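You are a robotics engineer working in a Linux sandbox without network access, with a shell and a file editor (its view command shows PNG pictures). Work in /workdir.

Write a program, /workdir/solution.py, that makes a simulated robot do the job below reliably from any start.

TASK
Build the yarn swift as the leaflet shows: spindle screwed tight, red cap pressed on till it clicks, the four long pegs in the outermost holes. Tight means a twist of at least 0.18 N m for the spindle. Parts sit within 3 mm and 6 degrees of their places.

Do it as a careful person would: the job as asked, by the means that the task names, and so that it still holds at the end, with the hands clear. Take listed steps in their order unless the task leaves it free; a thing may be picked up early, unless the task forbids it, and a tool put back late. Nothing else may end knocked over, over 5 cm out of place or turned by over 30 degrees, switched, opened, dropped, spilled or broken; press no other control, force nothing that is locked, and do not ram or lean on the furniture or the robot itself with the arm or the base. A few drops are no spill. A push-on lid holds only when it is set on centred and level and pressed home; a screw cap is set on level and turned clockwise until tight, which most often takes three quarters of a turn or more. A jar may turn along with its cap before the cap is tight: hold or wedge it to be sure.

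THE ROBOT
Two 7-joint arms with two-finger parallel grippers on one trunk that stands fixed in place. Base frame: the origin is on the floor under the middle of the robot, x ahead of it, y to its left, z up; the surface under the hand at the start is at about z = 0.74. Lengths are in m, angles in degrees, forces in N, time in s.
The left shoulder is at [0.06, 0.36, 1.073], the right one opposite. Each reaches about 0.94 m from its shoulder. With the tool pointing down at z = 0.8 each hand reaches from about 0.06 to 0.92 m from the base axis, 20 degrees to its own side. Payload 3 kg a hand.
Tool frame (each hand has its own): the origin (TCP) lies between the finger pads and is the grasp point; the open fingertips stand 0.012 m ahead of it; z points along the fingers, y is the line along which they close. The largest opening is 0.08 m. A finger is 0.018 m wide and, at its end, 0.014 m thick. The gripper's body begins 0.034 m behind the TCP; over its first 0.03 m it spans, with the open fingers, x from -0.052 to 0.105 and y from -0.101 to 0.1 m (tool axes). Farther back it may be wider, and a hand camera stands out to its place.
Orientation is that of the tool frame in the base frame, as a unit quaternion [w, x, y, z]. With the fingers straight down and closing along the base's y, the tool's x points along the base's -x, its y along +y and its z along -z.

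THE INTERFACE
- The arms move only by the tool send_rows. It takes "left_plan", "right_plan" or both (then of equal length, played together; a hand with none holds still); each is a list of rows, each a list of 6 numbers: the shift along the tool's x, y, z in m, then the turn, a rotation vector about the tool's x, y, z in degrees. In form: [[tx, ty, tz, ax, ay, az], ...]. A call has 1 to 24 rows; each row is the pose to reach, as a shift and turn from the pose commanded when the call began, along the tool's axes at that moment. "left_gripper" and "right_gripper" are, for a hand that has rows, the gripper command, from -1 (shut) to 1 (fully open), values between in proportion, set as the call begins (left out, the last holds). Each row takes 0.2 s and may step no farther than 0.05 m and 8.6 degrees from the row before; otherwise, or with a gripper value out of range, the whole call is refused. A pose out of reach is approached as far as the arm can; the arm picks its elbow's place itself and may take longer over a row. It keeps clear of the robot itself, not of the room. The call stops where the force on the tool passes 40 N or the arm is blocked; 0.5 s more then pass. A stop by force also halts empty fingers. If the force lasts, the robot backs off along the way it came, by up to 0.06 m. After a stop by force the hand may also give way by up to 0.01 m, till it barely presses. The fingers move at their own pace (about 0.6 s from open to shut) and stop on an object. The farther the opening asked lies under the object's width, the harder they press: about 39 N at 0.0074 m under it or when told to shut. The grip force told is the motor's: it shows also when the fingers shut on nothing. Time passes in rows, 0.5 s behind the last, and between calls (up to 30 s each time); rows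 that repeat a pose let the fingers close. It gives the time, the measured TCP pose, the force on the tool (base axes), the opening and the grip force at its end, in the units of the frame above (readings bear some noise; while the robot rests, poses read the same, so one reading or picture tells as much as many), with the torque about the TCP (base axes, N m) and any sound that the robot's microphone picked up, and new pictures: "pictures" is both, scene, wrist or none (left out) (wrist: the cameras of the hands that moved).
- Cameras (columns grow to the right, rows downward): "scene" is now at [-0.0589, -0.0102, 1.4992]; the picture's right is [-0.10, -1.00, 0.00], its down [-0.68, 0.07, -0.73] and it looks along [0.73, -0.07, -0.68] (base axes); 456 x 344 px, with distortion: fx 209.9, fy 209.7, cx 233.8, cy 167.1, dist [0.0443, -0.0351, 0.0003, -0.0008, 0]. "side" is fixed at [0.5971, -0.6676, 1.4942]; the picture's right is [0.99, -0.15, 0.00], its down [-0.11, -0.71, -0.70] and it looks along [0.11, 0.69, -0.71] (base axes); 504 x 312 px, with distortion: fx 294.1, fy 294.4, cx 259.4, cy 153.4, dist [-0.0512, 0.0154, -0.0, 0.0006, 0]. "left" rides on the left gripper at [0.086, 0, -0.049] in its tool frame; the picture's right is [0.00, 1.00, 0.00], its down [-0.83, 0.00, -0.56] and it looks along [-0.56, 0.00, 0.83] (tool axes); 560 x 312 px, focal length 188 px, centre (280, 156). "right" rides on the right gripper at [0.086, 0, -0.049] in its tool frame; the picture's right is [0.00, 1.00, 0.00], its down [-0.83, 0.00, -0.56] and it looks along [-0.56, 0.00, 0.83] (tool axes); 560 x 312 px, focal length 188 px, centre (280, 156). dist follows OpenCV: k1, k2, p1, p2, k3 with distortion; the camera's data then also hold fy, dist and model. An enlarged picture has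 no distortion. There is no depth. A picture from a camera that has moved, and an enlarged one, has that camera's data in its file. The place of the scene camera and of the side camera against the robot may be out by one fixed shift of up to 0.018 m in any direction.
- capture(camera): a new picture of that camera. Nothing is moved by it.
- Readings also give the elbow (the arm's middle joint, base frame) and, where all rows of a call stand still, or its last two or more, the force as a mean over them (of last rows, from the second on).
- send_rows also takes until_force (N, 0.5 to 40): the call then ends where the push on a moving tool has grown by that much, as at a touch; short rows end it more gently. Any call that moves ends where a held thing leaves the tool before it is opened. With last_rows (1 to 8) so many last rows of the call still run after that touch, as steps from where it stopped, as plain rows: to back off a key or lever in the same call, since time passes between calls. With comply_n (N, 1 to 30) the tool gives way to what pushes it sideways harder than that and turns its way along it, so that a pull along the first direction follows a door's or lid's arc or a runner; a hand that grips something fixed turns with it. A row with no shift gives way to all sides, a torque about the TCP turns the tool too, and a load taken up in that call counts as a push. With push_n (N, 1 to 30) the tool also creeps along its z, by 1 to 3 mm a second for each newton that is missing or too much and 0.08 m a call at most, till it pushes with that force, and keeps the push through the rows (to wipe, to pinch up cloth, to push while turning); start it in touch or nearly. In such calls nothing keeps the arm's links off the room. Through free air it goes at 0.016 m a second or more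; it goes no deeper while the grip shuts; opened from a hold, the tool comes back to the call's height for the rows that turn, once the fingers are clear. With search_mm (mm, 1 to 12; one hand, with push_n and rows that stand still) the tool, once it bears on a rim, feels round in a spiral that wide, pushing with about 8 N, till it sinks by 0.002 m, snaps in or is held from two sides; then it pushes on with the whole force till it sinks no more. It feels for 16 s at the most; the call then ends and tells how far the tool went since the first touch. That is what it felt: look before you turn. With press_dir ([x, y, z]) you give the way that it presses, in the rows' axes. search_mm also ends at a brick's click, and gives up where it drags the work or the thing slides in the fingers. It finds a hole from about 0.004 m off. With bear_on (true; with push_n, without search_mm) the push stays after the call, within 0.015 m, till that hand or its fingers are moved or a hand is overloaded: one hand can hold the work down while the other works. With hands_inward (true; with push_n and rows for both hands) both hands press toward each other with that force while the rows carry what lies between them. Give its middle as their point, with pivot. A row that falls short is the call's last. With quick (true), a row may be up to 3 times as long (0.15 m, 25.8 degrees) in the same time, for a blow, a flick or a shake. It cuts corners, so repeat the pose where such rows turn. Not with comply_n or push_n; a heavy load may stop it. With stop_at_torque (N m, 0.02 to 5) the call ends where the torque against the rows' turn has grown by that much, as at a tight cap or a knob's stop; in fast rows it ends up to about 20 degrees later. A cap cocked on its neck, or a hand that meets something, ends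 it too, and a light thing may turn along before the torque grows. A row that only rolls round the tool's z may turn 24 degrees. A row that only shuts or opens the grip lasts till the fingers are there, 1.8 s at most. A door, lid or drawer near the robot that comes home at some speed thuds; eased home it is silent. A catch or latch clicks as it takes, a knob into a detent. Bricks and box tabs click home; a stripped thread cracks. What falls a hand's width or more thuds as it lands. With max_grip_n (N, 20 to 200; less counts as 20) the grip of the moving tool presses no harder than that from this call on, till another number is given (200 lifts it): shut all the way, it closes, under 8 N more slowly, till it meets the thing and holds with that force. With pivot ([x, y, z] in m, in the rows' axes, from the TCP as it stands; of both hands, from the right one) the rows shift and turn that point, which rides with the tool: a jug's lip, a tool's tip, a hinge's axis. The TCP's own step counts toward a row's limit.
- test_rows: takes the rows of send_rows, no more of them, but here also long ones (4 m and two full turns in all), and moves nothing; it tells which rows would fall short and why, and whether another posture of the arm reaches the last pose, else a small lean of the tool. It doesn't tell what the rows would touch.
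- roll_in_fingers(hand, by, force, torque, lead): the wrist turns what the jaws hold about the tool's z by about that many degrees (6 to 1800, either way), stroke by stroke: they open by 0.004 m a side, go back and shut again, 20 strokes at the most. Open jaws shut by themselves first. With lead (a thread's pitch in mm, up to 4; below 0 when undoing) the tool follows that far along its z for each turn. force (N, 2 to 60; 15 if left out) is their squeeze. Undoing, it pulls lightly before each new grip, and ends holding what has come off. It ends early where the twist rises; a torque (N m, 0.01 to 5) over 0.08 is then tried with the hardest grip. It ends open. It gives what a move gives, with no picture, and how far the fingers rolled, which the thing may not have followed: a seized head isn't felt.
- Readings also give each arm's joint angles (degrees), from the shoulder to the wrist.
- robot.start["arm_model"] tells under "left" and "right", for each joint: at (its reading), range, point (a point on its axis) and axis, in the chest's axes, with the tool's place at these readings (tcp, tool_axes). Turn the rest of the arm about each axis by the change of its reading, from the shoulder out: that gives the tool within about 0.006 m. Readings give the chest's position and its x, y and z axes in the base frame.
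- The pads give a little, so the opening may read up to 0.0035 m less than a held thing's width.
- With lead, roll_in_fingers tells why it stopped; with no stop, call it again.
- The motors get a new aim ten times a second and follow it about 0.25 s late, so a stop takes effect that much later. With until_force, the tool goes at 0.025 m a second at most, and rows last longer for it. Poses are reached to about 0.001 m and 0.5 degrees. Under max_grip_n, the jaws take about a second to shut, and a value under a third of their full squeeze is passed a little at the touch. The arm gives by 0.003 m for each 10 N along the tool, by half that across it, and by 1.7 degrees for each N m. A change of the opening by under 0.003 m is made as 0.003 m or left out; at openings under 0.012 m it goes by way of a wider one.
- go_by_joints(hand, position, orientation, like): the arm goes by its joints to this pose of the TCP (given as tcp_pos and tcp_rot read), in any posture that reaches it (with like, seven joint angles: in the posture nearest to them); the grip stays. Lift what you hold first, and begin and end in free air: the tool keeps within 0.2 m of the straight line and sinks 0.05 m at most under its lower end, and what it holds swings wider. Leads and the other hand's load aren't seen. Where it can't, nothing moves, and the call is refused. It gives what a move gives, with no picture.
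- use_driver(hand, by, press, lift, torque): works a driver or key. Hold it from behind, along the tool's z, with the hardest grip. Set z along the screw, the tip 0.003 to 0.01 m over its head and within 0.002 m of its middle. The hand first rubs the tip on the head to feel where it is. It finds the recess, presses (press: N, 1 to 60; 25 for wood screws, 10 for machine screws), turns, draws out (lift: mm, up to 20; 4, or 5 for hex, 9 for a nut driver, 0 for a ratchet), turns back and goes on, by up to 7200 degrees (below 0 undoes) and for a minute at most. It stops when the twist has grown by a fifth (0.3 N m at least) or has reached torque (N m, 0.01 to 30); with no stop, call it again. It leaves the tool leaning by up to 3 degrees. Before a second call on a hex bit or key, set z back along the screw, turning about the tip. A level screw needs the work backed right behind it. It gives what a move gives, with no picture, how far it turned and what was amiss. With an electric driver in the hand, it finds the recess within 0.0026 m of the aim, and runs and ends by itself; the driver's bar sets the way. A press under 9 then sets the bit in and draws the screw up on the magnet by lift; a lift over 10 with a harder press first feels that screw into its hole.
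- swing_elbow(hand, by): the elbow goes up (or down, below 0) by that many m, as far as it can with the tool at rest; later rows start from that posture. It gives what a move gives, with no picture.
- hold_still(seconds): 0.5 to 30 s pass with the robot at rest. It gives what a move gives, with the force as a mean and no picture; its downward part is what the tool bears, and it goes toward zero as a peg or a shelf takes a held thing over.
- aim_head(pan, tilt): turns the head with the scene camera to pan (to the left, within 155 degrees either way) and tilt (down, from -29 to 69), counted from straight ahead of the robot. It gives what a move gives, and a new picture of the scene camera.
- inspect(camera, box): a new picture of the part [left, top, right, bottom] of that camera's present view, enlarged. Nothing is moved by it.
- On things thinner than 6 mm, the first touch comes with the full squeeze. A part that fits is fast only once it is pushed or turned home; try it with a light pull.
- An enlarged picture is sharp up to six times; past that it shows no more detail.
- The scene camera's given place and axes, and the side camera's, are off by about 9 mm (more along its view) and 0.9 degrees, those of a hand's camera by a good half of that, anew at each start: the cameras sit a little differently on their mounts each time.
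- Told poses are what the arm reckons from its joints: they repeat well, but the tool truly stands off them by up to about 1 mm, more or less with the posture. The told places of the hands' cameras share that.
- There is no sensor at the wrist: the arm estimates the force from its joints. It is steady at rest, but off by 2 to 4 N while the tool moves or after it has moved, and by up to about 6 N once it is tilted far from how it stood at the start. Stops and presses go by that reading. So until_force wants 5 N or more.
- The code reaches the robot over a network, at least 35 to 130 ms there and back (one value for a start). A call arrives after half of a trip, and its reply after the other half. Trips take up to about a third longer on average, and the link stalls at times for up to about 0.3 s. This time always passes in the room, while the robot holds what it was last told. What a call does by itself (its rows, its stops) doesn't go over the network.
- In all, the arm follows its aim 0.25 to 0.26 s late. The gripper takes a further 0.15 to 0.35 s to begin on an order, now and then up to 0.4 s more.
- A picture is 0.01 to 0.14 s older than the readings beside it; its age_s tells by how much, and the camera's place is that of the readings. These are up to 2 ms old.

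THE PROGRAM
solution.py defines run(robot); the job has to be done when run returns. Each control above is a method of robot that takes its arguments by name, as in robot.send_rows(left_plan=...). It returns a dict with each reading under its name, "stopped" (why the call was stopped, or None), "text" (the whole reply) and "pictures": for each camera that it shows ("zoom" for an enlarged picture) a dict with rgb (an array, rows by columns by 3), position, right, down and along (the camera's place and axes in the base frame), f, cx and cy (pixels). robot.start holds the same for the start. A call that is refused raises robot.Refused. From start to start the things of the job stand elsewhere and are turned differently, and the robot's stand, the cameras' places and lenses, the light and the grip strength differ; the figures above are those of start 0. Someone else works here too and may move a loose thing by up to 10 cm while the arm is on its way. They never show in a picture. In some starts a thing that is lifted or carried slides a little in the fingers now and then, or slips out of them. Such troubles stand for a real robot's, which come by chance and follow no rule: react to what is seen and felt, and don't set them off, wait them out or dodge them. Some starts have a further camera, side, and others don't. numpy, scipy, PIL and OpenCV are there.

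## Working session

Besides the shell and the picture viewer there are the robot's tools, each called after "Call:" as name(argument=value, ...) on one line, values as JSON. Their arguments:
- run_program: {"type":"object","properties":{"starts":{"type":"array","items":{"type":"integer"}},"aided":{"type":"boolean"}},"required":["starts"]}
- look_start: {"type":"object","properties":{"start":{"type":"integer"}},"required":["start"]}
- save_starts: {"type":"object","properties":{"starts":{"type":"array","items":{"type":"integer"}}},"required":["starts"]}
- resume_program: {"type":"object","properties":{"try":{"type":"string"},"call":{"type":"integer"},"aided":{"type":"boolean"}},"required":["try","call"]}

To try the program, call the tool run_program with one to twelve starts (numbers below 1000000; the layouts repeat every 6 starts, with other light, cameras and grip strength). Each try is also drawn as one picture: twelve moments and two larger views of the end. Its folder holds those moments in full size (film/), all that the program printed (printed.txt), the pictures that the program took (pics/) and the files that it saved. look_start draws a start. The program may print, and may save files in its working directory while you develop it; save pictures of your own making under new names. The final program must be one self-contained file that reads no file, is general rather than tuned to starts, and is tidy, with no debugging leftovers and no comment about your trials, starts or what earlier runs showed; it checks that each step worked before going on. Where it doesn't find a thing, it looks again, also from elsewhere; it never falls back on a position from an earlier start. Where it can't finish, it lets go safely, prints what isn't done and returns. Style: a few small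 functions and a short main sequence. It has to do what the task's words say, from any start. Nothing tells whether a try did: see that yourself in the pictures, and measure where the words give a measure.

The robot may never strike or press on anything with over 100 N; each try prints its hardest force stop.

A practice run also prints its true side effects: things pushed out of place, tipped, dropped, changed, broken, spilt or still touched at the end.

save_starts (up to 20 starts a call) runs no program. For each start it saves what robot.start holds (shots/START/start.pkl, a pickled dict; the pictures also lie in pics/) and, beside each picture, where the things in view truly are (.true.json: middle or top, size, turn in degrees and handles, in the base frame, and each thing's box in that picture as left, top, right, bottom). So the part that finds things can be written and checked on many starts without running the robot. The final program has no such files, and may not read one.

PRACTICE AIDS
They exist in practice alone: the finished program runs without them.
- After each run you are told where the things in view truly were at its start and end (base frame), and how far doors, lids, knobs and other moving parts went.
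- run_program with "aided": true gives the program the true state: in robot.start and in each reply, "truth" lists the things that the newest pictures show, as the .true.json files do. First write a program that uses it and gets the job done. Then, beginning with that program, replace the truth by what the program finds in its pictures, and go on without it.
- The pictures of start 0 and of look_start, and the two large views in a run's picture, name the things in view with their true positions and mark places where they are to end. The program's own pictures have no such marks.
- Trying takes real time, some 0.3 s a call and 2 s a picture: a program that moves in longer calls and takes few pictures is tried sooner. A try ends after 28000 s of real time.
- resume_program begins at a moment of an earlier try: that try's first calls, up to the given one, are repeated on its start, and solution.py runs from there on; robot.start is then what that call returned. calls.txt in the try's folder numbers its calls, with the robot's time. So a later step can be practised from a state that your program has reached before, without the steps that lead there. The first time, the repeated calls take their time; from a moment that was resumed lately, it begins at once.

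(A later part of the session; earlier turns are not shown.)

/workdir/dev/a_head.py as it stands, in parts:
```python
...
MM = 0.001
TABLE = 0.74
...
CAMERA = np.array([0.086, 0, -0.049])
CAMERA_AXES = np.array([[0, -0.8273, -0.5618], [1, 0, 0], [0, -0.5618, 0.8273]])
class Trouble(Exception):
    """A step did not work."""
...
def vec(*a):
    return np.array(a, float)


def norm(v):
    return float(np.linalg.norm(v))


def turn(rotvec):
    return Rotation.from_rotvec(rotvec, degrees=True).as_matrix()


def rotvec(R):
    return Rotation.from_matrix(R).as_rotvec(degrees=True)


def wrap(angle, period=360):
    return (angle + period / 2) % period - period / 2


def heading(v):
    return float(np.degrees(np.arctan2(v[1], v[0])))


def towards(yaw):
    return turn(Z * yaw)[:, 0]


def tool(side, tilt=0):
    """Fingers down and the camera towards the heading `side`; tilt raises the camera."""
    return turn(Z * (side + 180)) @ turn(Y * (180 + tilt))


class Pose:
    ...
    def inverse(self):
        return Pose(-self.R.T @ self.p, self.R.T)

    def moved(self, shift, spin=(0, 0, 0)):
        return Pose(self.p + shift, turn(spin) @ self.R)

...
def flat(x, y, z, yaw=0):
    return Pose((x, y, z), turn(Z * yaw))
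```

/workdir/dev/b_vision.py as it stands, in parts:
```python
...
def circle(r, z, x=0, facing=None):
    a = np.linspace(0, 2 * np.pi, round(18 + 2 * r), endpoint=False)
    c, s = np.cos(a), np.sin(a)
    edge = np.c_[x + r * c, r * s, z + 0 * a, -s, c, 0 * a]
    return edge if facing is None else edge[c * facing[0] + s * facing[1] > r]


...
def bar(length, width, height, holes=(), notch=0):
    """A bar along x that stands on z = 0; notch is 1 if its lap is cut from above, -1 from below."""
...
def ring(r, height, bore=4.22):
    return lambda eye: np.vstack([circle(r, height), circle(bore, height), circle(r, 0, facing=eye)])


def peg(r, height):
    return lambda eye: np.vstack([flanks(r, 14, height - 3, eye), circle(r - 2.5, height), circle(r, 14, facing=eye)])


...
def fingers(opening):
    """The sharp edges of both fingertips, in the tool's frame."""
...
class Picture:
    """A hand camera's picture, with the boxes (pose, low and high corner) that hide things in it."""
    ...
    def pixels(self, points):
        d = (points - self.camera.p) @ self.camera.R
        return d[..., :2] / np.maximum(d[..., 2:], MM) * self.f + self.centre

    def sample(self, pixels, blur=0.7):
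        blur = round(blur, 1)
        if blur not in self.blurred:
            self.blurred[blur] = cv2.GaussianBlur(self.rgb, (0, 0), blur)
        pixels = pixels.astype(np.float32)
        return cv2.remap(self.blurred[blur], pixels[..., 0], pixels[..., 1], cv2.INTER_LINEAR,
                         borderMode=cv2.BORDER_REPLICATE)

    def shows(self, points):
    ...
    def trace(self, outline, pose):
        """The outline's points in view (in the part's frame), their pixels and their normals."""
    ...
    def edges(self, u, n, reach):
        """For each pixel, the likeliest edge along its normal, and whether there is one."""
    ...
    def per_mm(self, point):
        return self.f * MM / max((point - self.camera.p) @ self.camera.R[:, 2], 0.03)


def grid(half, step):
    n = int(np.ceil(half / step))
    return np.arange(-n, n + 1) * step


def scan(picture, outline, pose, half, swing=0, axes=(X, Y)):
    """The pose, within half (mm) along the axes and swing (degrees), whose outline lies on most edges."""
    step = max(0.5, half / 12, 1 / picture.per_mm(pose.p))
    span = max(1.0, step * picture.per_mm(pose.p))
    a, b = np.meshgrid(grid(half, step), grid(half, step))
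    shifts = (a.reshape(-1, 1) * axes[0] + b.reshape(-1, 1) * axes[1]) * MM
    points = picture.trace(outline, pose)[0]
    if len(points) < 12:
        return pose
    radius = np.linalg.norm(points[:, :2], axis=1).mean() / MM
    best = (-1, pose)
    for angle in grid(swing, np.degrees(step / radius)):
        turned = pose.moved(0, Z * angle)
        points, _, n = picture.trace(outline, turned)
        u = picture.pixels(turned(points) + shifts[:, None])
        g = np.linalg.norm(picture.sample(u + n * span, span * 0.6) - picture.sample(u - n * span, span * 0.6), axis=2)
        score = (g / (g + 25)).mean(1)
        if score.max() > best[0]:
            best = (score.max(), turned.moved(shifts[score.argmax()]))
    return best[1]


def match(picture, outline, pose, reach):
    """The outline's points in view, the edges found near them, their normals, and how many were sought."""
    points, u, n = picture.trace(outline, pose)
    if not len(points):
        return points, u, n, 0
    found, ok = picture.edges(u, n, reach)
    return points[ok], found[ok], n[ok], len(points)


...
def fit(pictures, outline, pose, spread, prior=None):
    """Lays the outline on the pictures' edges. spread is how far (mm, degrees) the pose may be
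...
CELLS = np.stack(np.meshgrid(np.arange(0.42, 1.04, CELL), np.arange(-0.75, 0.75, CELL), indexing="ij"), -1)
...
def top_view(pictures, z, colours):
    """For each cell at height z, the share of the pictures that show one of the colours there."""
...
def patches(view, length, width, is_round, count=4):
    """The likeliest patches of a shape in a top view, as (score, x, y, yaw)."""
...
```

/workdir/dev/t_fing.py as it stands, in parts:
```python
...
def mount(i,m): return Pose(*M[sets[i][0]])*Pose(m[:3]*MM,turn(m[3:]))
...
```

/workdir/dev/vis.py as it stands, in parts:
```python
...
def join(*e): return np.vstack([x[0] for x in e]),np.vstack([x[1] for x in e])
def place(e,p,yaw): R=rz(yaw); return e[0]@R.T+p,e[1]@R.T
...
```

```bash
cd /workdir; python - <<'E'
s=open('dev/b_vision.py').read()
a=s.index('def scan('); b=s.index('def match(')
s=s[:a]+'''def scan(picture, outline, pose, half, swing=0, axes=(X, Y)):
    """The pose, within half (mm) and swing (degrees) in the axes' plane, whose outline lies on most edges."""
    step = max(0.5, half / 14, 1 / picture.per_mm(pose.p))
    span = max(1.0, step * picture.per_mm(pose.p))
    a, b = np.meshgrid(grid(half, step), grid(half, step))
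    shifts = (a.reshape(-1, 1) * axes[0] + b.reshape(-1, 1) * axes[1]) * MM
    points = picture.trace(outline, pose)[0]
    if len(points) < 12:
        return pose
    best = (-1, pose)
    for angle in grid(swing, np.degrees(step * MM / np.linalg.norm(points, axis=1).mean())):
        turned = pose.moved(0, np.cross(*axes) * angle)
        points, _, n = picture.trace(outline, turned)
        if len(points) < 12:
            continue
        u = picture.pixels(turned(points) + shifts[:, None])
        g = picture.sample(u + n * span, span * 0.6) - picture.sample(u - n * span, span * 0.6)
        g = np.linalg.norm(g, axis=2)
        score = (g / (g + 25)).mean(1)
        if score.max() > best[0]:
            best = (score.max(), turned.moved(shifts[score.argmax()]))
    return best[1]


'''+s[b:]
open('dev/b_vision.py','w').write(s)
E
cat > dev/c_kit.py <<'E'


# ---------------------------------------------------------------- the kit

class Thing:
    """A part or a tray. Its origin is the middle of its underside; sizes are given in mm."""

    def __init__(self, name, size, colours, outline, tray=None, slot=None, blocks=None):
        self.name, self.colours, self.outline, self.tray = name, colours, outline, tray
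        self.size = vec(*size) * MM
        self.is_round = size[0] == size[1]
        self.slot = None if slot is None else Pose(vec(*slot) * MM)
        self.blocks = np.array(blocks or [(size[0] / 2, size[1] / 2, 0, size[2])]) * MM
        self.hull = np.vstack([self.surface(*block) for block in self.blocks])
        self.pose = None
        self.built = False

    def surface(self, l, w, z0, z1):
        if self.is_round:
            rim = circle(l / MM, 0)[::3, :2] * MM
        else:
            rim = np.array([(x, y) for x in np.linspace(-l, l, int(l / 0.005)) for y in (-w, w)])
        return np.array([(x, y, z) for x, y in rim for z in np.linspace(z0, z1, 2 + int((z1 - z0) / 0.025))])

    def distance(self, points):
        x, y, z = np.abs(self.pose.inverse()(points)).T * [[1], [1], [0]] + self.pose.inverse()(points).T * [[0], [0], [1]]
        gaps = []
        for l, w, z0, z1 in self.blocks:
            across = np.hypot(x, y) - l if self.is_round else np.maximum(x - l, y - w)
            gaps.append(np.maximum(across, np.maximum(z0 - z, z - z1)).min())
        return min(gaps)

    def screens(self, margin):
        return [(self.pose, vec(-l, -w, z0) - margin, vec(l, w, z1) + margin) for l, w, z0, z1 in self.blocks]


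PEG_HOLES = [(s * r, 4.75) for s in (1, -1) for r in (130, 170, 210)]
ANY = ("white", "pale", "dark", "brass", "red")


class Kit:
    def __init__(self):
        pale = ("pale",)
        self.board = Thing("parts board", (190, 130, 24), ANY, bar(190, 130, 24))
        self.holder = Thing("peg holder", (230, 50, 20), pale, bar(230, 50, 20))
        self.foot = Thing("swift foot", (240, 40, 20), pale, bar(240, 40, 20, [(0, 4.2), (0, 7)], 1))
        self.cross = Thing("cross foot", (240, 40, 20), pale, bar(240, 40, 20, [(0, 4.5)], -1))
        self.dark = Thing("dark arm", (460, 30, 16), ("dark",), bar(460, 30, 16, PEG_HOLES + [(0, 4.2)], 1))
        self.pale = Thing("pale arm", (460, 30, 16), pale,
                          bar(460, 30, 16, PEG_HOLES + [(0, 4.2), (75, 3.2), (-75, 3.2)], -1))
        self.spindle = Thing("spindle", (8, 8, 80), ("white",), spindle, self.board, (-40, -35, 6),
                             [(4, 4, 0, 80), (15, 15, 18, 34)])
        self.spacer = Thing("spacer ring", (36, 36, 10), ("dark",), ring(18, 10), self.board, (-55, 35, 32))
        self.bearing = Thing("bearing washer", (42, 42, 5), ("white",), ring(21, 5), self.board, (10, 35, 32))
        self.washer = Thing("top washer", (28, 28, 5), ("brass",), ring(14, 5), self.board, (65, 35, 32))
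        self.cap = Thing("red cap", (26, 26, 24), ("red",), cap, self.board, (40, -35, 24))
        self.pegs = [Thing(f"skein peg {i + 1}", (14, 14, 104), pale, peg(7, 104), self.holder, (x, 0, 6))
                     for i, x in enumerate((-45, 0, 45, 90))]
        self.blue = Thing("yarn end peg", (13, 13, 54), ("blue",), peg(6.5, 54), self.holder, (-90, 0, 6))
        self.things = [self.board, self.holder, self.foot, self.cross, self.dark, self.pale, self.spindle,
                       self.spacer, self.bearing, self.washer, self.cap, *self.pegs, self.blue]
E
python - <<'E'
s=open('/workdir/dev/c_kit.py').read()
s=s.replace("""        x, y, z = np.abs(self.pose.inverse()(points)).T * [[1], [1], [0]] + self.pose.inverse()(points).T * [[0], [0], [1]]
""","""        x, y, z = self.pose.inverse()(points).T
""").replace("np.maximum(x - l, y - w)","np.maximum(abs(x) - l, abs(y) - w)")
open('/workdir/dev/c_kit.py','w').write(s)
E
cat > dev/d_hand.py <<'E'


# ---------------------------------------------------------------- hands

def gripper_hull(opening):
    """Points on the fingers and on the gripper's body, in the tool's frame."""
    w = opening / 2 / MM
    tips = [(x, w + y, z) for x, z in ((-9, -5), (9, -5), (-9, 9), (9, 9), (-6, 12), (6, 12), (0, 12))
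            for y in (0, 7, 14.5)]
    shanks = [(x, w + y, z) for x in (-10, 10) for y, z in ((16, -7), (23, -18), (32, -30))]
    half = np.array(tips + shanks)
    face = [(x, y, -34) for x in np.linspace(-52, 105, 16) for y in np.linspace(-101, 101, 21)]
    walls = [(x, y, z) for x in (-52, 105) for y in np.linspace(-101, 101, 21) for z in (-50, -65, -90)]
    return np.vstack([half, half * (1, -1, 1), face, walls]) * MM


class Hand:
    def __init__(self, robot, name):
        self.robot, self.name = robot, name
        self.sign = 1 if name == "left" else -1
        self.shoulder = vec(0.06, 0.36 * self.sign, 1.073)
        self.mount = Pose(CAMERA, CAMERA_AXES)
        self.reading = robot.start
        self.load = None
        self.grasp = None

    def call(self, control, **arguments):
        reply = getattr(self.robot, control)(**arguments)
        if self.name + "_tcp_pos" in reply:
            self.reading = reply
        if self.load:
            self.load.pose = self.pose * self.grasp
        return reply

    @property
    def pose(self):
        w, x, y, z = self.reading[self.name + "_tcp_rot"]
        return Pose(self.reading[self.name + "_tcp_pos"], Rotation.from_quat([x, y, z, w]).as_matrix())

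    @property
    def force(self):
        return vec(*self.reading[self.name + "_wrist_force"])

    @property
    def opening(self):
        return self.reading[self.name + "_opening"]

    def mid_side(self, pose):
        """The camera's heading with the wrist in the middle of its range."""
        return heading(pose((0, 0, -0.2)) - self.shoulder) + 135 * self.sign

    def side(self, pose):
        """The camera's heading, counted so that the wrist turns through its own range."""
        middle = self.mid_side(pose)
        return middle + wrap(heading(pose.R[:, 1]) + 90 - middle)

    def reaches(self, pose):
        arm = (pose((0, 0, -0.207)) - self.shoulder) @ pose.R
        return (np.hypot(arm[2], norm(arm[:2]) - 0.088) < 0.708
                and abs(self.side(pose) - self.mid_side(pose)) < 156)

    def path(self, start, goal, step=0.04, spin=7.5):
        a, b = self.side(start), self.side(goal)
        first = turn(-Z * a) @ start.R
        rest = rotvec(turn(-Z * b) @ goal.R @ first.T)
        n = int(max(norm(goal.p - start.p) / step, (abs(b - a) + norm(rest)) / spin)) + 1
        return [Pose(start.p + f * (goal.p - start.p), turn(Z * (a + f * (b - a))) @ turn(f * rest) @ first)
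                for f in np.arange(1, n + 1) / n]

    def follow(self, poses, width=None, **options):
        if width is not None:
            options[self.name + "_gripper"] = float(np.clip(width / 0.04 - 1, -1, 1))
        for chunk in np.array_split(poses, (len(poses) - 1) // 24 + 1):
            steps = [self.pose.inverse() * pose for pose in chunk]
            options[self.name + "_plan"] = [np.r_[s.p, rotvec(s.R)].tolist() for s in steps]
            reply = self.call("send_rows", **options)
            if reply["stopped"]:
                break
        return reply

    def move(self, *goals, step=0.04, spin=7.5, **options):
        poses = [self.pose]
        for goal in goals:
            poses += self.path(poses[-1], goal, step, spin) + [goal]
        return self.follow(poses[1:], **options)

    def rise(self, height, **options):
        return self.move(self.pose.moved(Z * height), **options)

    def jaws(self, width):
        return self.follow([self.pose] * 5, width)

    def relax(self):
        """Gives way until the tool no longer pushes."""
        for _ in range(5):
            if norm(self.force) < 3.5:
                break
            self.move(self.pose.moved(self.force * vec(0.2, 0.2, 0.35) * MM))

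    def settle(self, goal, tolerance=0.3 * MM):
        """Brings the load to the goal in several small moves, since the joints stick a little."""
        for _ in range(7):
            self.move(goal * self.grasp.inverse(), step=0.015)
            if norm((self.load.pose.p - goal.p)[:2]) < tolerance:
                break

    def screens(self):
        """The fingers, as boxes."""
        w = self.opening / 2
        boxes = [((-0.01, w - 0.5 * MM, -0.008), (0.01, w + 0.016, 0.0125)),
                 ((-0.012, w + 0.006, -0.02), (0.012, w + 0.026, -0.005)),
                 ((-0.016, w + 0.006, -0.06), (0.016, w + 0.05, -0.018))]
        return [(self.pose * Pose((0, 0, 0), np.diag([1, s, 1])), vec(*low), vec(*high))
                for low, high in boxes for s in (1, -1)]

    def picture(self, points=None, margin=0.01):
        """A new picture, enlarged so that it holds the points with a margin."""
        box = np.array([0, 0, 560, 312])
        if points is not None:
            d = (self.pose * self.mount).inverse()(np.reshape(points, (-1, 3)))
            d[:, 2] = np.maximum(d[:, 2], 0.03)
            u, pad = d[:, :2] / d[:, 2:] * 188 + (280, 156), margin * 188 / d[:, 2:]
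            low, high = np.maximum((u - pad).min(0), 0), np.minimum((u + pad).max(0), (560, 312))
            half = np.clip(((high - low) / (560, 312)).max(), 0.2, 1) * vec(280, 156)
            middle = np.clip((low + high) / 2, half, (560, 312) - half)
            box = np.r_[middle - half, middle + half].round().astype(int)
        if box[2] - box[0] > 500:
            data = self.call("capture", camera=self.name)["pictures"][self.name]
        else:
            data = self.call("inspect", camera=self.name, box=box.tolist())["pictures"]["zoom"]
        return Picture(data, self.pose, self.mount, self.screens())

    def calibrate(self):
        """Finds how the camera sits on the gripper from where it sees the open fingers."""
        outline, spread = fingers(self.opening), vec(30, 30, 30, 1, 1, 1)
        tcp, ray = self.pose, self.pose.R @ CAMERA / norm(CAMERA)
        for margin, half in ((0.025, 16), (0.006, 2)):
            picture = self.picture(tcp(outline(None)[:, :3] * MM), margin)
            picture.screens = []
            axes = (tcp.R[:, 1], np.cross(tcp.R[:, 1], ray))
            guesses = [scan(picture, outline, tcp.moved(ray * d * MM), half, 0, axes) for d in grid(half - 2, 4)]
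            seen, quality = max((fit([picture], outline, g, spread, tcp) for g in guesses), key=lambda r: r[1])
            if quality < 0.7:
                return False
            self.mount = seen.inverse() * picture.camera
        return True
E
rm dev/c_hand.py
cat > dev/e_bench.py <<'E'


# ---------------------------------------------------------------- the bench

HOVER = 0.075


def bar_grips(offsets, tilts):
    """Grips across a bar, as the tool's pose in the bar's frame; the bar's middle lies on the camera's side."""
    return [Pose(-towards(side) * offset * MM + Z * 0.016, tool(side, tilt))
            for tilt in tilts for offset in offsets for side in (0, 180)]


def round_grips(part, height, tilts, depth=0):
    """Grips on an upright round part, those with the camera on its far side first."""
    away = heading(part.pose.p - vec(0.06, np.sign(part.pose.p[1]) * 0.36, 0)) - part.pose.yaw
    axes = [tool(away + side, tilt) for tilt in tilts for side in sorted(range(-90, 91, 10), key=abs)]
    return [Pose(Z * height * MM - R[:, 2] * depth * MM, R) for R in axes]


class Bench(Kit):
    """Both hands, and where everything was last seen."""

    def __init__(self, robot):
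        super().__init__()
        self.hands = [Hand(robot, "right"), Hand(robot, "left")]
        self.edge = None
        self.surveys = 0

    # ------------------------------------------------------------ moving

    def clearance(self, points, skip=()):
        return min([t.distance(points) for t in self.things if t.pose and t not in skip], default=1)

    def admits(self, hand, tcp, part, opening):
        """Whether the hand can hold the part at this pose without touching anything else."""
        points = tcp(gripper_hull(opening))
        return hand.reaches(tcp) and points[:, 2].min() > TABLE + MM and self.clearance(points, [part]) > 2 * MM

    def travel(self, hand, goal, width=None):
        """Goes to the goal at the lowest height at which the way is clear."""
        points = gripper_hull(max(hand.opening, width or 0))
        if hand.load:
            points = np.vstack([points, hand.grasp(hand.load.hull)])
        start, top = hand.pose, max(hand.pose.p[2], goal.p[2])
        for z in np.arange(top, top + 0.25, 0.012):
            up, over = (Pose((*pose.p[:2], z), pose.R) for pose in (start, goal))
            swept = np.vstack([pose(points) for pose in hand.path(up, over, 0.02, 5)])
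            if self.clearance(swept, [hand.load]) > 0.009 and swept[:, 2].min() > TABLE + 2 * MM:
                break
        reply = hand.move(up, over, goal, step=0.025 if hand.load else 0.04, width=width)
        if reply["stopped"]:
            raise Trouble(f"the {hand.name} hand was stopped on its way: {reply['stopped']}")

    def retire(self, hand):
        rest = Pose((0.52, 0.5 * hand.sign, 0.98), tool(45 * hand.sign, 0))
        if norm(hand.pose.p - rest.p) > 0.01 and not hand.load:
            self.travel(hand, rest)

    def make_way(self, hand):
        self.retire(next(other for other in self.hands if other is not hand))

    # ------------------------------------------------------------ looking

    def overlook(self, hand):
        """Takes the hand high over the table, to another place each time."""
        x, y = ((0.57, 0.22), (0.6, 0.36), (0.54, 0.14))[self.surveys % 3]
        self.travel(hand, Pose((x, y * hand.sign, 1.04), tool(0, 38)), 0.08)

    def prepare(self):
        for hand in self.hands:
            hand.rise(max(0.0, 1.0 - hand.pose.p[2]))
            for self.surveys in range(3):
                self.overlook(hand)
                if hand.calibrate():
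                    break
            else:
                raise Trouble(f"the {hand.name} camera does not see its fingers")
        self.surveys = 0

    def survey(self):
        """Looks over the whole table and notes where the trays and the loose bars lie."""
        free = [hand for hand in self.hands if not hand.load]
        for hand in free:
            self.overlook(hand)
        self.surveys += 1
        pictures = [hand.picture() for hand in free]
        held = [hand.load for hand in self.hands]
        floor = top_view(pictures, TABLE, ("table", "white"))[:, 80:-80].mean(1) < 0.3
        self.edge = self.edge or CELLS[np.flatnonzero(floor[:70]).max(initial=0), 0, 0]

        def spots(thing, z, taken=(), count=1):
            view = top_view(pictures, z, thing.colours) * (CELLS[..., 0] > self.edge)
            for other in taken:
                cells = np.abs((CELLS - other.pose.p[:2]) @ other.pose.R[:2, :2])
                view[np.all(cells < other.size[:2] / 2 + 8 * MM, axis=2)] = 0
            found = patches(view.astype(np.float32), *thing.size[:2], thing.is_round, count)
            return [flat(x, y, TABLE, yaw) for score, x, y, yaw in found if score > 0.3]

        def refined(thing, pose):
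            picture = max(pictures, key=lambda p: p.shows(pose(thing.hull)).mean() - norm(p.camera.p - pose.p))
            return fit(pictures, thing.outline, scan(picture, thing.outline, pose, 14, 6), vec(20, 20, 1, .2, .2, 9))[0]

        for thing in (self.board, self.dark, self.pale):
            if not thing.built and thing not in held:
                thing.pose = next((refined(thing, p) for p in spots(thing, TABLE + 0.014)), thing.pose)
        taken = [t for t in (self.board, self.pale) if t.pose and t not in held and not t.built]
        short = spots(self.foot, TABLE + 0.015, taken, 3)
        for tray, mark in ((self.holder, self.blue), (self.board, self.cap)):
            seen = spots(mark, TABLE + 0.042) if mark.tray else []
            if seen and tray is self.holder and short:
                nearest = min(short, key=lambda p: abs(norm(p.p - seen[0].p) - 0.09) + abs(p.inverse()(seen[0].p)[1]))
                tray.pose = refined(tray, nearest)
            if seen and tray.pose:
                ways = (tray.pose, tray.pose * flat(0, 0, 0, 180))
                tray.pose = min(ways, key=lambda p: norm((p * mark.slot).p - seen[0].p))
        short = [p for p in short if not self.holder.pose or norm(p.p - self.holder.pose.p) > 0.035]
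        for thing in (self.foot, self.cross):
            if short and not thing.built and thing not in held:
                near = thing.pose.p if thing.pose else vec(0.8, -1, 0)
                short.sort(key=lambda p: norm(p.p - near))
                thing.pose = refined(thing, short.pop(0))
        for thing in self.things:
            if thing.tray and thing.tray.pose:
                thing.pose = thing.tray.pose * thing.slot
        missing = [t.name for t in self.things if not t.pose]
        if missing:
            raise Trouble("not found: " + ", ".join(missing))

    def locate(self, picture, thing, half, outline=None, free=(4, 0.4)):
        """Fits a thing that stands about level near where it was last seen; gives how well it fits."""
        outline = outline or thing.outline
        swing = 0 if thing.is_round else half / 3
        guess = scan(picture, outline, thing.pose, half, swing)
        pose, quality = fit([picture], outline, guess, vec(9, 9, free[0], free[1], free[1], 3))
        log_fit(picture, outline, pose, quality, thing.name)  # DEBUG
        if quality > 0.6:
            thing.pose = pose
        return quality > 0.6

    def view(self, hand, thing, points, margin=0.01):
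        """A picture of the points, which knows what may hide the thing."""
        picture = hand.picture(points, margin)
        picture.screens += [box for t in self.things if t.pose and t is not thing for box in t.screens(-2 * MM)]
        return picture

    def sight(self, hand, thing, half):
        middle = thing.hull[np.abs(thing.hull[:, 0]) < 0.125]
        return self.locate(self.view(hand, thing, thing.pose(middle), half * MM + 0.004), thing, half)

    # ------------------------------------------------------------ handling

    def choose(self, part, grips, goals):
        """The first grip, and its hand, that serves both where the part is and at one of its goals."""
        opening = part.size[1] + 0.012
        hands = sorted(self.hands, key=lambda hand: norm(hand.shoulder - part.pose.p))
        for grip in grips:
            for hand in hands:
                if self.admits(hand, part.pose * grip, part, opening) and (
                        not goals or any(self.admits(hand, goal * grip, part, opening) for goal in goals)):
                    return hand, grip
        return None, None

    def pick(self, part, grips, goals=()):
        """Finds the part and closes a hand on it."""
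        for hand in self.hands:
            if hand.load is part:
                return hand
        for half in (14, 4):
            hand, grip = self.choose(part, grips, goals)
            if not hand:
                raise Trouble(f"no way to grip the {part.name}")
            hover = (part.pose * grip).moved(Z * HOVER)
            if half < 14 and norm(hover.p - hand.pose.p) < 0.02 and norm(rotvec(hover.R @ hand.pose.R.T)) < 12:
                break
            self.make_way(hand)
            self.travel(hand, hover, part.size[1] + 0.012)
            if not self.sight(hand, part, half):
                raise Trouble(f"the {part.name} is not where it was seen")
        goal = part.pose * grip
        hand.move(goal.moved(Z * 0.03), step=0.02)
        if hand.move(goal, step=0.005, until_force=10)["stopped"]:
            raise Trouble(f"the fingers met something over the {part.name}")
        for _ in range(3):
            if norm(hand.pose.p - goal.p) > 0.7 * MM:
                hand.move(goal)
        hand.jaws(0)
        hand.load, hand.grasp = part, hand.pose.inverse() * part.pose
        hand.grasp.p[1] -= hand.grasp(grip.p)[1]
        part.tray = None
        self.check_load(hand)
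        return hand

    def check_load(self, hand, picture=None):
        """Measures anew how the load sits in the fingers."""
        part = hand.load
        if not -4 * MM < hand.opening - part.size[1] < 2 * MM:
            hand.load = None
            raise Trouble(f"the {part.name} is not in the fingers")
        axes = hand.pose.R.T[[0, 2]]
        for half, swing in ((2, 0), (18, 16)):
            if picture is None or swing:
                picture = hand.picture(part.pose(part.hull), half * MM + 0.004)
            guess = scan(picture, part.outline, part.pose, half, swing, axes)
            pose, quality = fit([picture], part.outline, guess, vec(3, 3, 3, 3, 3, 3))
            log_fit(picture, part.outline, pose, quality, "held " + part.name)  # DEBUG
            if quality > 0.7:
                hand.grasp, part.pose = hand.pose.inverse() * pose, pose
                return
        raise Trouble(f"the {part.name} is not seen in the fingers")

    def release(self, hand):
        part, hand.load = hand.load, None
        hand.relax()
        hand.jaws(part.size[1] + 0.012)
        hand.rise(HOVER, step=0.02)
E
cat > dev/dbg.py <<'E'


np.set_printoptions(precision=4, suppress=True, linewidth=170)
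import os, pickle
DBG = dict(n=0, robot=None, t=0)
def draw(pic, outline, pose, scale=2, col=(0,255,0), im=None):
    if im is None: im=cv2.resize(np.ascontiguousarray(pic.rgb[:,:,::-1]).astype(np.uint8),None,fx=scale,fy=scale,interpolation=cv2.INTER_CUBIC)
    for u in pic.trace(outline,pose)[1]:
        cv2.circle(im,tuple(np.round(((u+.5)*scale-.5)*8).astype(int).tolist()),int(4*scale)+2,col,-1,cv2.LINE_AA,3)
    return im
def show(P): return '(%.4f %.4f %.4f yaw %.2f lean %.2f)'%(*P.p,P.yaw,P.lean)
TRUE={'dark arm':'dark swift arm','pale arm':'pale swift arm','red cap':'spindle cap'}
def true_of(name,p):
    name=name.replace('held ',''); name=TRUE.get(name,name)
    if name.startswith('skein'): name='skein peg'
    c=[t for t in DBG.get('truth',[]) if t['name']==name]
    if not c: return ''
    t=min(c,key=lambda t:norm(vec(*t['centre'])-p))
    return 'true %s bot %.3f yaw %s tilt %s'%(t['centre'][:2],t['foot_top_z'][0],t['yaw'],t['tilt'])
def log_fit(pic, outline, pose, q, name):
    DBG['n']+=1
    print('  fit %d %s q=%.2f %s %s'%(DBG['n'],name,q,show(pose),true_of(name,pose.p)))
    im=draw(pic,outline,pose,1); cv2.putText(im,'%d %s %.2f'%(DBG['n'],name,q),(3,13),0,0.45,(0,255,255),1)
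    cv2.imwrite('fit%03d.jpg'%DBG['n'],im)
_call=Hand.call
STD=('time','left_','right_','chest','head pan','stops so far')
def _logged(self,control,**a):
    r=_call(self,control,**a)
    if 'truth' in r and r.get('pictures'):
        T=r['truth']; DBG['truth']=T['things'] if isinstance(T,dict) else T
    DBG['calls']=DBG.get('calls',0)+1
    if control not in ('inspect','capture'):
        extra=[l for l in r['text'].split('\n') if not l.startswith(STD) and 'joints allow' not in l]
        opts={k:v for k,v in a.items() if not k.endswith('_plan') and not k.endswith('_gripper')}
        if extra or opts or DBG.get('v'): st(self,'%s %s'%(opts,extra))
    return r
Hand.call=_logged
def st(h,tag=''):
    print('   #%d t=%.0f %s p=%s F=%s T=%s op=%.4f %s'%(DBG['calls'],h.reading['time'],h.name[0],h.pose.p,h.force,h.reading[h.name+'_ft_torque'],h.opening,tag))
E
cat > dev/f_steps.py <<'E'


# ---------------------------------------------------------------- steps

def both_ways(pose):
    return [pose, pose * flat(0, 0, 0, 180)]


def shift(bench, part, goal, grips):
    """Moves a bar to another place on the table."""
    hand = bench.pick(part, grips, both_ways(goal))
    hand.rise(5 * MM)
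    goal = min(both_ways(goal), key=lambda g: (not hand.reaches(g * hand.grasp.inverse()), abs(wrap(g.yaw - part.pose.yaw))))
    bench.travel(hand, (goal * hand.grasp.inverse()).moved(Z * 5 * MM))
    bench.check_load(hand)
    hand.move(goal * hand.grasp.inverse(), step=2 * MM, until_force=8)
    bench.release(hand)
    part.pose = flat(*part.pose.p[:2], TABLE, part.pose.yaw)
    if not bench.sight(hand, part, 8):
        raise Trouble(f"the {part.name} is not where it was put")


def park(bench, arm):
    """Lays an arm aside, along the table's edge, to clear the middle."""
    places = [flat(bench.edge + x, y, TABLE, 90) for y in (-0.44, -0.5, 0.5) for x in np.arange(0.04, 0.2, 0.005)]
    free = [p for p in places if bench.clearance(p(arm.hull), [arm]) > 0.034]
    if not free:
        raise Trouble(f"no room for the {arm.name}")
    shift(bench, arm, free[0], bar_grips((30,), (0, 10)))


def set_foot(bench):
    """Brings the foot to a place that both hands reach and where the arms can swing."""
    places = [flat(bench.edge + x, y, TABLE, 90) for x in (0.14, 0.16, 0.18) for y in (-0.03, -0.06, 0, -0.09, 0.03)]

    def room(place):
        feet = np.vstack([place(bench.foot.hull), (place * flat(0, 0, 0, 90))(bench.cross.hull)])
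        arms = place(circle(230, 55)[:, :3] * MM)
        return min(bench.clearance(feet, [bench.foot]), bench.clearance(arms) + 0.01, 0.025)
    shift(bench, bench.foot, max(places, key=room), bar_grips((38, 60, 80, 100), (0, 10, 20, 30)))
    bench.foot.built = True
E
cat > dev/mk.sh <<'E'
#!/bin/bash
# usage: mk.sh main.py  -> debug build
cd /workdir; cat dev/a_head.py dev/b_vision.py dev/c_kit.py dev/d_hand.py dev/e_bench.py dev/f_steps.py dev/dbg.py $1 > solution.py; python -m py_compile solution.py
E
chmod +x dev/mk.sh
cat > dev/m1.py <<'E'
def run(robot):
    b=Bench(robot)
    b.prepare()
    for h in b.hands: print(h.name,((h.mount.p-CAMERA)/MM).round(1),rotvec(CAMERA_AXES.T@h.mount.R).round(2))
    b.survey(); print('edge',b.edge)
    for t in b.things: print(t.name,show(t.pose),true_of(t.name,t.pose.p))
    park(b,b.pale); park(b,b.dark); set_foot(b)
    print('calls',DBG['calls'])
E
dev/mk.sh dev/m1.py
```

```text
(no output)
```

Call:
run_program(starts=[1], aided=true)

```text
start 1: the program ran to its end; ended at 110 s after 62 calls; force stops 0; side effects: none; picture: runs/016_start1/film.png
truly, at the start (base frame, m): swift foot middle [0.769, -0.037, 0.75], turned -95.0 degrees; cross foot middle [0.809, 0.166, 0.75], turned -3.0 degrees; spacer ring middle [0.865, -0.287, 0.777], turned -89.0 degrees; bearing washer middle [0.866, -0.352, 0.774], turned -89.0 degrees; top washer middle [0.867, -0.407, 0.774], turned -89.0 degrees; dark swift arm middle [0.681, -0.121, 0.748], turned -96.0 degrees; pale swift arm middle [0.571, -0.049, 0.748], turned -89.0 degrees; skein peg middle [0.721, 0.277, 0.798], turned -61.0 degrees; skein peg middle [0.76, 0.299, 0.798], turned -61.0 degrees; skein peg middle [0.8, 0.321, 0.798],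 turned -61.0 degrees; skein peg middle [0.839, 0.343, 0.798], turned -61.0 degrees; yarn end peg middle [0.682, 0.255, 0.773], turned -61.0 degrees; spindle middle [0.795, -0.303, 0.786], turned -89.0 degrees; spindle cap middle [0.797, -0.383, 0.776], turned -89.0 degrees; parts board middle [0.831, -0.342, 0.758], turned -89.0 degrees; peg holder middle [0.76, 0.299, 0.75], turned -61.0 degrees
truly, at the end (base frame, m): swift foot middle [0.674, -0.03, 0.75], turned 90.0 degrees; cross foot middle [0.809, 0.166, 0.75], turned -3.0 degrees; spacer ring middle [0.865, -0.287, 0.777], turned -89.0 degrees; bearing washer middle [0.866, -0.352, 0.774], turned -89.0 degrees; top washer middle [0.867, -0.407, 0.774], turned -89.0 degrees; dark swift arm middle [0.638, -0.441, 0.748], turned -90.0 degrees; pale swift arm middle [0.573, -0.44, 0.748], turned -90.0 degrees; skein peg middle [0.721, 0.277, 0.798], turned -61.0 degrees; skein peg middle [0.76, 0.299, 0.798], turned -61.0 degrees; skein peg middle [0.8, 0.321, 0.798], turned -61.0 degrees; skein peg middle [0.839, 0.343, 0.798], turned -61.0 degrees; yarn end peg middle [0.682, 0.255, 0.773], turned -61.0 degrees; spindle middle [0.795, -0.303, 0.786], turned -89.0 degrees; spindle cap middle [0.797, -0.383, 0.776], turned -89.0 degrees; parts board middle [0.831, -0.342, 0.758], turned -89.0 degrees; peg holder middle [0.76, 0.299, 0.75], turned -61.0 degrees
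9 yaw 29.12 lean 0.34) true [0.76, 0.299] bot 0.746 yaw -61.0 tilt 0
skein peg 3 (0.8015 0.3223 0.7451 yaw 29.12 lean 0.34) true [0.8, 0.321] bot 0.746 yaw -61.0 tilt 0
skein peg 4 (0.8408 0.3442 0.7453 yaw 29.12 lean 0.34) true [0.839, 0.343] bot 0.746 yaw -61.0 tilt 0
yarn end peg (0.6835 0.2566 0.7444 yaw 29.12 lean 0.34) true [0.682, 0.255] bot 0.746 yaw -61.0 tilt 0
  fit 1 pale arm q=0.91 (0.5720 -0.0497 0.7421 yaw 91.48 lean 0.10) true [0.571, -0.049] bot 0.740 yaw -89.0 tilt 0
   #20 t=42 r p=[ 0.5713 -0.019   0.7588] F=[ 0.4 -1.2  1. ] T=[0.19, -0.11, -0.03] op=0.0420 {'until_force': 10} []
  fit 2 held pale arm q=1.00 (0.5723 -0.0494 0.7412 yaw 91.47 lean 0.12) true [0.571, -0.049] bot 0.740 yaw -89.0 tilt 0
  fit 3 held pale arm q=0.99 (0.5739 -0.4398 0.7452 yaw 90.07 lean 0.06) true [0.573, -0.439] bot 0.743 yaw -90.0 tilt 0
   #27 t=52 r p=[ 0.5737 -0.4108  0.7597] F=[ 1.6 -1.4  1.7] T=[-0.15, 0.04, 0.06] op=0.0296 {'until_force': 8} []
  fit 4 pale arm q=0.92 (0.5737 -0.4408 0.7422 yaw 89.92 lean 0.20) true [0.573, -0.44] bot 0.740 yaw -90.0 tilt 0
  fit 5 dark arm q=0.96 (0.6820 -0.1206 0.7398 yaw 83.67 lean 0.15) true [0.681, -0.121] bot 0.740 yaw -96.0 tilt 0
   #34 t=63 r p=[ 0.6853 -0.0913  0.7552] F=[0.4 0.4 2.5] T=[0.04, -0.15, 0.07] op=0.0416 {'until_force': 10} []
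  fit 6 held dark arm q=0.96 (0.6820 -0.1208 0.7400 yaw 83.72 lean 0.05) true [0.681, -0.121] bot 0.740 yaw -96.0 tilt 0
  fit 7 held dark arm q=0.97 (0.6381 -0.4400 0.7446 yaw 89.57 lean 0.42) true [0.637, -0.44] bot 0.743 yaw -91.0 tilt 0
   #43 t=75 r p=[ 0.6383 -0.4095  0.756 ] F=[-0.4 -0.5  1.6] T=[0.42, -0.25, 0.19] op=0.0296 {'until_force': 8} []
  fit 8 dark arm q=0.99 (0.6385 -0.4405 0.7398 yaw 90.11 lean 0.24) true [0.638, -0.441] bot 0.740 yaw -90.0 tilt 0
  fit 9 swift foot q=0.99 (0.7691 -0.0366 0.7399 yaw 85.07 lean 0.10) true [0.769, -0.037] bot 0.740 yaw -95.0 tilt 0
   #52 t=95 l p=[0.7762 0.0427 0.7561] F=[ 0.  -0.8  2.2] T=[0.05, 0.04, 0.14] op=0.0520 {'until_force': 10} []
  fit 10 held swift foot q=0.96 (0.7691 -0.0367 0.7395 yaw 84.94 lean 0.28) true [0.769, -0.037] bot 0.740 yaw -95.0 tilt 0
  fit 11 held swift foot q=0.92 (0.6729 -0.0293 0.7445 yaw -90.09 lean 0.47) true [0.673, -0.029] bot 0.745 yaw 90.0 tilt 0
   #59 t=107 l p=[ 0.6742 -0.1101  0.7564] F=[-0.5 -0.2  0.8] T=[0.06, -0.21, 0.1] op=0.0396 {'until_force': 8} []
  fit 12 swift foot q=0.98 (0.6748 -0.0305 0.7392 yaw -90.35 lean 0.30) true [0.674, -0.03] bot 0.740 yaw 90.0 tilt 0
calls 62
```

```bash
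cd /workdir; python - <<'E'
s=open('dev/f_steps.py').read()
s=s.replace('''    hand = bench.pick(part, grips, both_ways(goal))
    hand.rise(5 * MM)
    goal = min(both_ways(goal), key=lambda g: (not hand.reaches(g * hand.grasp.inverse()), abs(wrap(g.yaw - part.pose.yaw))))
''','''    goal = min(both_ways(goal), key=lambda g: abs(wrap(g.yaw - part.pose.yaw)))
    hand = bench.pick(part, grips, [goal])
    hand.rise(5 * MM)
''')
s+='''

def aim(bench, hand, target, outline, seats, entry, aside):
    """Sees the load and its target in one picture, from beside the way in; gives the load's seat."""
    def seat():
        return max(seats(), key=lambda s: hand.reaches(s * hand.grasp.inverse()))

    tcp = seat() * hand.grasp.inverse()
    aside = turn(Z * hand.side(tcp)) @ aside * MM
    bench.travel(hand, tcp.moved(Z * (entry + 0.01) + aside))
    part = hand.load
    near = part.hull[np.abs(part.hull[:, 0]) < 0.05]
    picture = hand.picture(np.vstack([part.pose(near), seat()(near)]), 0.012)
    bench.check_load(hand, picture)
    picture.screens += part.screens(MM)
    if not bench.locate(picture, target, 6, outline):
        raise Trouble(f"the {target.name} is not where it was")
    return seat()
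'''
open('dev/f_steps.py','w').write(s)
s=open('dev/e_bench.py').read()
s=s.replace("free=(4, 0.4)","free=(0.5, 0.2)")
open('dev/e_bench.py','w').write(s)
E
cat > dev/m1.py <<'E'
def run(robot):
    b=Bench(robot)
    b.prepare()
    b.survey()
    park(b,b.pale); park(b,b.dark); set_foot(b)
    seats=lambda: both_ways(b.foot.pose*flat(0,0,0,90))
    h=b.pick(b.cross,bar_grips((38,),(0,10,20)),seats())
    h.rise(0.005)
    for off in ((0,0,0),(0,0,0),(1,0,0),(-1,0,0),(0,1,0),(1,-1,0),(-1,1,1),(0,0,1.5)):
        print('== offset',off)
        seat=aim(b,h,b.foot,b.foot.outline,seats,0.02,vec(0,60,0))
        g=seat.moved(vec(off[0],off[1],0)*MM,Z*off[2])
        h.settle(g.moved(Z*0.022)); print('  settled',(b.cross.pose.p-g.p)/MM,b.cross.pose.yaw-g.yaw)
        h.move(g.moved(-Z*MM)*h.grasp.inverse(),step=1.5*MM,until_force=6); print('  lowered',(b.cross.pose.p-seat.p)/MM)
        for k in range(3):
            if b.cross.pose.p[2]-seat.p[2]<0.003: break
            h.follow([h.pose]*2,push_n=8,search_mm=2,press_dir=(h.pose.R.T@-Z).tolist()); h.relax(); print('  searched',(b.cross.pose.p-seat.p)/MM)
        b.check_load(h)
        h.rise(0.03,step=0.004)
    print('calls',DBG['calls'])
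E
dev/mk.sh dev/m1.py
```

```text
(no output)
```

Call:
run_program(starts=[2], aided=true)

```text
start 2: the program crashed; ended at 79 s after 44 calls; force stops 0; side effects: none; picture: runs/017_start2/film.png
truly, at the start (base frame, m): swift foot middle [0.833, -0.005, 0.75], turned -64.0 degrees; cross foot middle [0.805, 0.184, 0.75], turned 7.0 degrees; spacer ring middle [0.837, -0.251, 0.777], turned -79.0 degrees; bearing washer middle [0.849, -0.314, 0.774], turned -79.0 degrees; top washer middle [0.86, -0.368, 0.774], turned -79.0 degrees; dark swift arm middle [0.666, -0.098, 0.748], turned -86.0 degrees; pale swift arm middle [0.592, -0.12, 0.748], turned -92.0 degrees; skein peg middle [0.767, 0.305, 0.798], turned -56.0 degrees; skein peg middle [0.804, 0.33, 0.798], turned -56.0 degrees; skein peg middle [0.842, 0.355, 0.798], turned -56.0 degrees; skein peg middle [0.879, 0.38, 0.798], turned -56.0 degrees; yarn end peg middle [0.729, 0.28, 0.773], turned -56.0 degrees; spindle middle [0.771, -0.278, 0.786], turned -79.0 degrees; spindle cap middle [0.786, -0.357, 0.776], turned -79.0 degrees; parts board middle [0.813, -0.311, 0.758], turned -79.0 degrees
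truly, at the end (base frame, m): swift foot middle [0.833, -0.005, 0.75], turned -64.0 degrees; cross foot middle [0.805, 0.184, 0.75], turned 7.0 degrees; spacer ring middle [0.837, -0.251, 0.777], turned -79.0 degrees; bearing washer middle [0.849, -0.314, 0.774], turned -79.0 degrees; top washer middle [0.86, -0.368, 0.774], turned -79.0 degrees; dark swift arm middle [0.644, -0.44, 0.748], turned -90.0 degrees; pale swift arm middle [0.574, -0.44, 0.748], turned -90.0 degrees; skein peg middle [0.767, 0.305, 0.798], turned -56.0 degrees; skein peg middle [0.804, 0.33, 0.798], turned -56.0 degrees; skein peg middle [0.842, 0.355, 0.798], turned -56.0 degrees; skein peg middle [0.879, 0.38, 0.798], turned -56.0 degrees; yarn end peg middle [0.729, 0.28, 0.773], turned -56.0 degrees; spindle middle [0.771, -0.278, 0.786], turned -79.0 degrees; spindle cap middle [0.786, -0.357, 0.776], turned -79.0 degrees; parts board middle [0.813, -0.311, 0.758], turned -79.0 degrees; peg holder middle [0.804, 0.33, 0.75], turned -56.0 degrees
  fit 1 pale arm q=1.00 (0.5919 -0.1197 0.7395 yaw 88.31 lean 0.17) true [0.592, -0.12] bot 0.740 yaw -92.0 tilt 0
   #20 t=42 r p=[ 0.5927 -0.0897  0.7559] F=[-2.3  1.9  0.6] T=[-0.07, -0.27, 0.14] op=0.0420 {'until_force': 10} []
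  fit 2 held pale arm q=1.00 (0.5917 -0.1200 0.7398 yaw 88.38 lean 0.00) true [0.592, -0.12] bot 0.740 yaw -92.0 tilt 0
  fit 3 held pale arm q=1.00 (0.5730 -0.4393 0.7457 yaw 89.85 lean 0.24) true [0.573, -0.439] bot 0.745 yaw -90.0 tilt 0
   #26 t=50 r p=[ 0.5742 -0.4101  0.7563] F=[-2.7 -0.2 -1.8] T=[-0.07, -0.37, 0.08] op=0.0297 {'until_force': 8} []
  fit 4 pale arm q=1.00 (0.5741 -0.4407 0.7402 yaw 89.69 lean 0.08) true [0.574, -0.44] bot 0.740 yaw -90.0 tilt 0
  fit 5 dark arm q=0.99 (0.6658 -0.0983 0.7392 yaw 94.36 lean 0.16) true [0.666, -0.098] bot 0.740 yaw -86.0 tilt 0
   #34 t=65 r p=[ 0.6675 -0.1288  0.7552] F=[-3.2 -0.3 -0.6] T=[0.16, -0.36, 0.24] op=0.0416 {'until_force': 10} []
  fit 6 held dark arm q=0.97 (0.6661 -0.0983 0.7396 yaw 94.44 lean 0.13) true [0.666, -0.098] bot 0.740 yaw -85.0 tilt 0
  fit 7 held dark arm q=0.97 (0.6432 -0.4403 0.7445 yaw 90.00 lean 0.11) true [0.643, -0.44] bot 0.745 yaw -90.0 tilt 0
   #41 t=75 r p=[ 0.6437 -0.4697  0.7564] F=[-0.7  1.  -2.4] T=[0.0, -0.15, 0.12] op=0.0297 {'until_force': 8} []
  fit 8 dark arm q=0.99 (0.6435 -0.4398 0.7396 yaw 89.95 lean 0.06) true [0.644, -0.44] bot 0.740 yaw -90.0 tilt 0
Traceback (most recent call last):
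  File "solution.py", line 857, in run
    park(b,b.pale); park(b,b.dark); set_foot(b)
                                    ~~~~~~~~^^^
  File "solution.py", line 794, in set_foot
    shift(bench, bench.foot, max(places, key=room), bar_grips((38, 60, 80, 100), (0, 10, 20, 30)))
    ~~~~~^^^^^^^^^^^^^^^^^^^^^^^^^^^^^^^^^^^^^^^^^^^^^^^^^^^^^^^^^^^^^^^^^^^^^^^^^^^^^^^^^^^^^^^^^
  File "solution.py", line 766, in shift
    hand = bench.pick(part, grips, [goal])
  File "solution.py", line 710, in pick
    raise Trouble(f"no way to grip the {part.name}")
<run_path>.Trouble: no way to grip the swift foot
```

```bash
cd /workdir; cut -c1-330 runs/017_start2/printed.txt | sed -n '14,200p' | sed -e "s/'press_dir': \[[^]]*\]//" -e 's/T=\[[^]]*\]//' -e 's/lean //'
```

```text
  File "<frozen runpy>", line 203, in _run_module_as_main
  File "<frozen runpy>", line 88, in _run_code
  File "solution.py", line 857, in run
    park(b,b.pale); park(b,b.dark); set_foot(b)
                                    ~~~~~~~~^^^
  File "solution.py", line 794, in set_foot
    shift(bench, bench.foot, max(places, key=room), bar_grips((38, 60, 80, 100), (0, 10, 20, 30)))
    ~~~~~^^^^^^^^^^^^^^^^^^^^^^^^^^^^^^^^^^^^^^^^^^^^^^^^^^^^^^^^^^^^^^^^^^^^^^^^^^^^^^^^^^^^^^^^^
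  File "solution.py", line 766, in shift
    hand = bench.pick(part, grips, [goal])
  File "solution.py", line 710, in pick
    raise Trouble(f"no way to grip the {part.name}")
<run_path>.Trouble: no way to grip the swift foot
```

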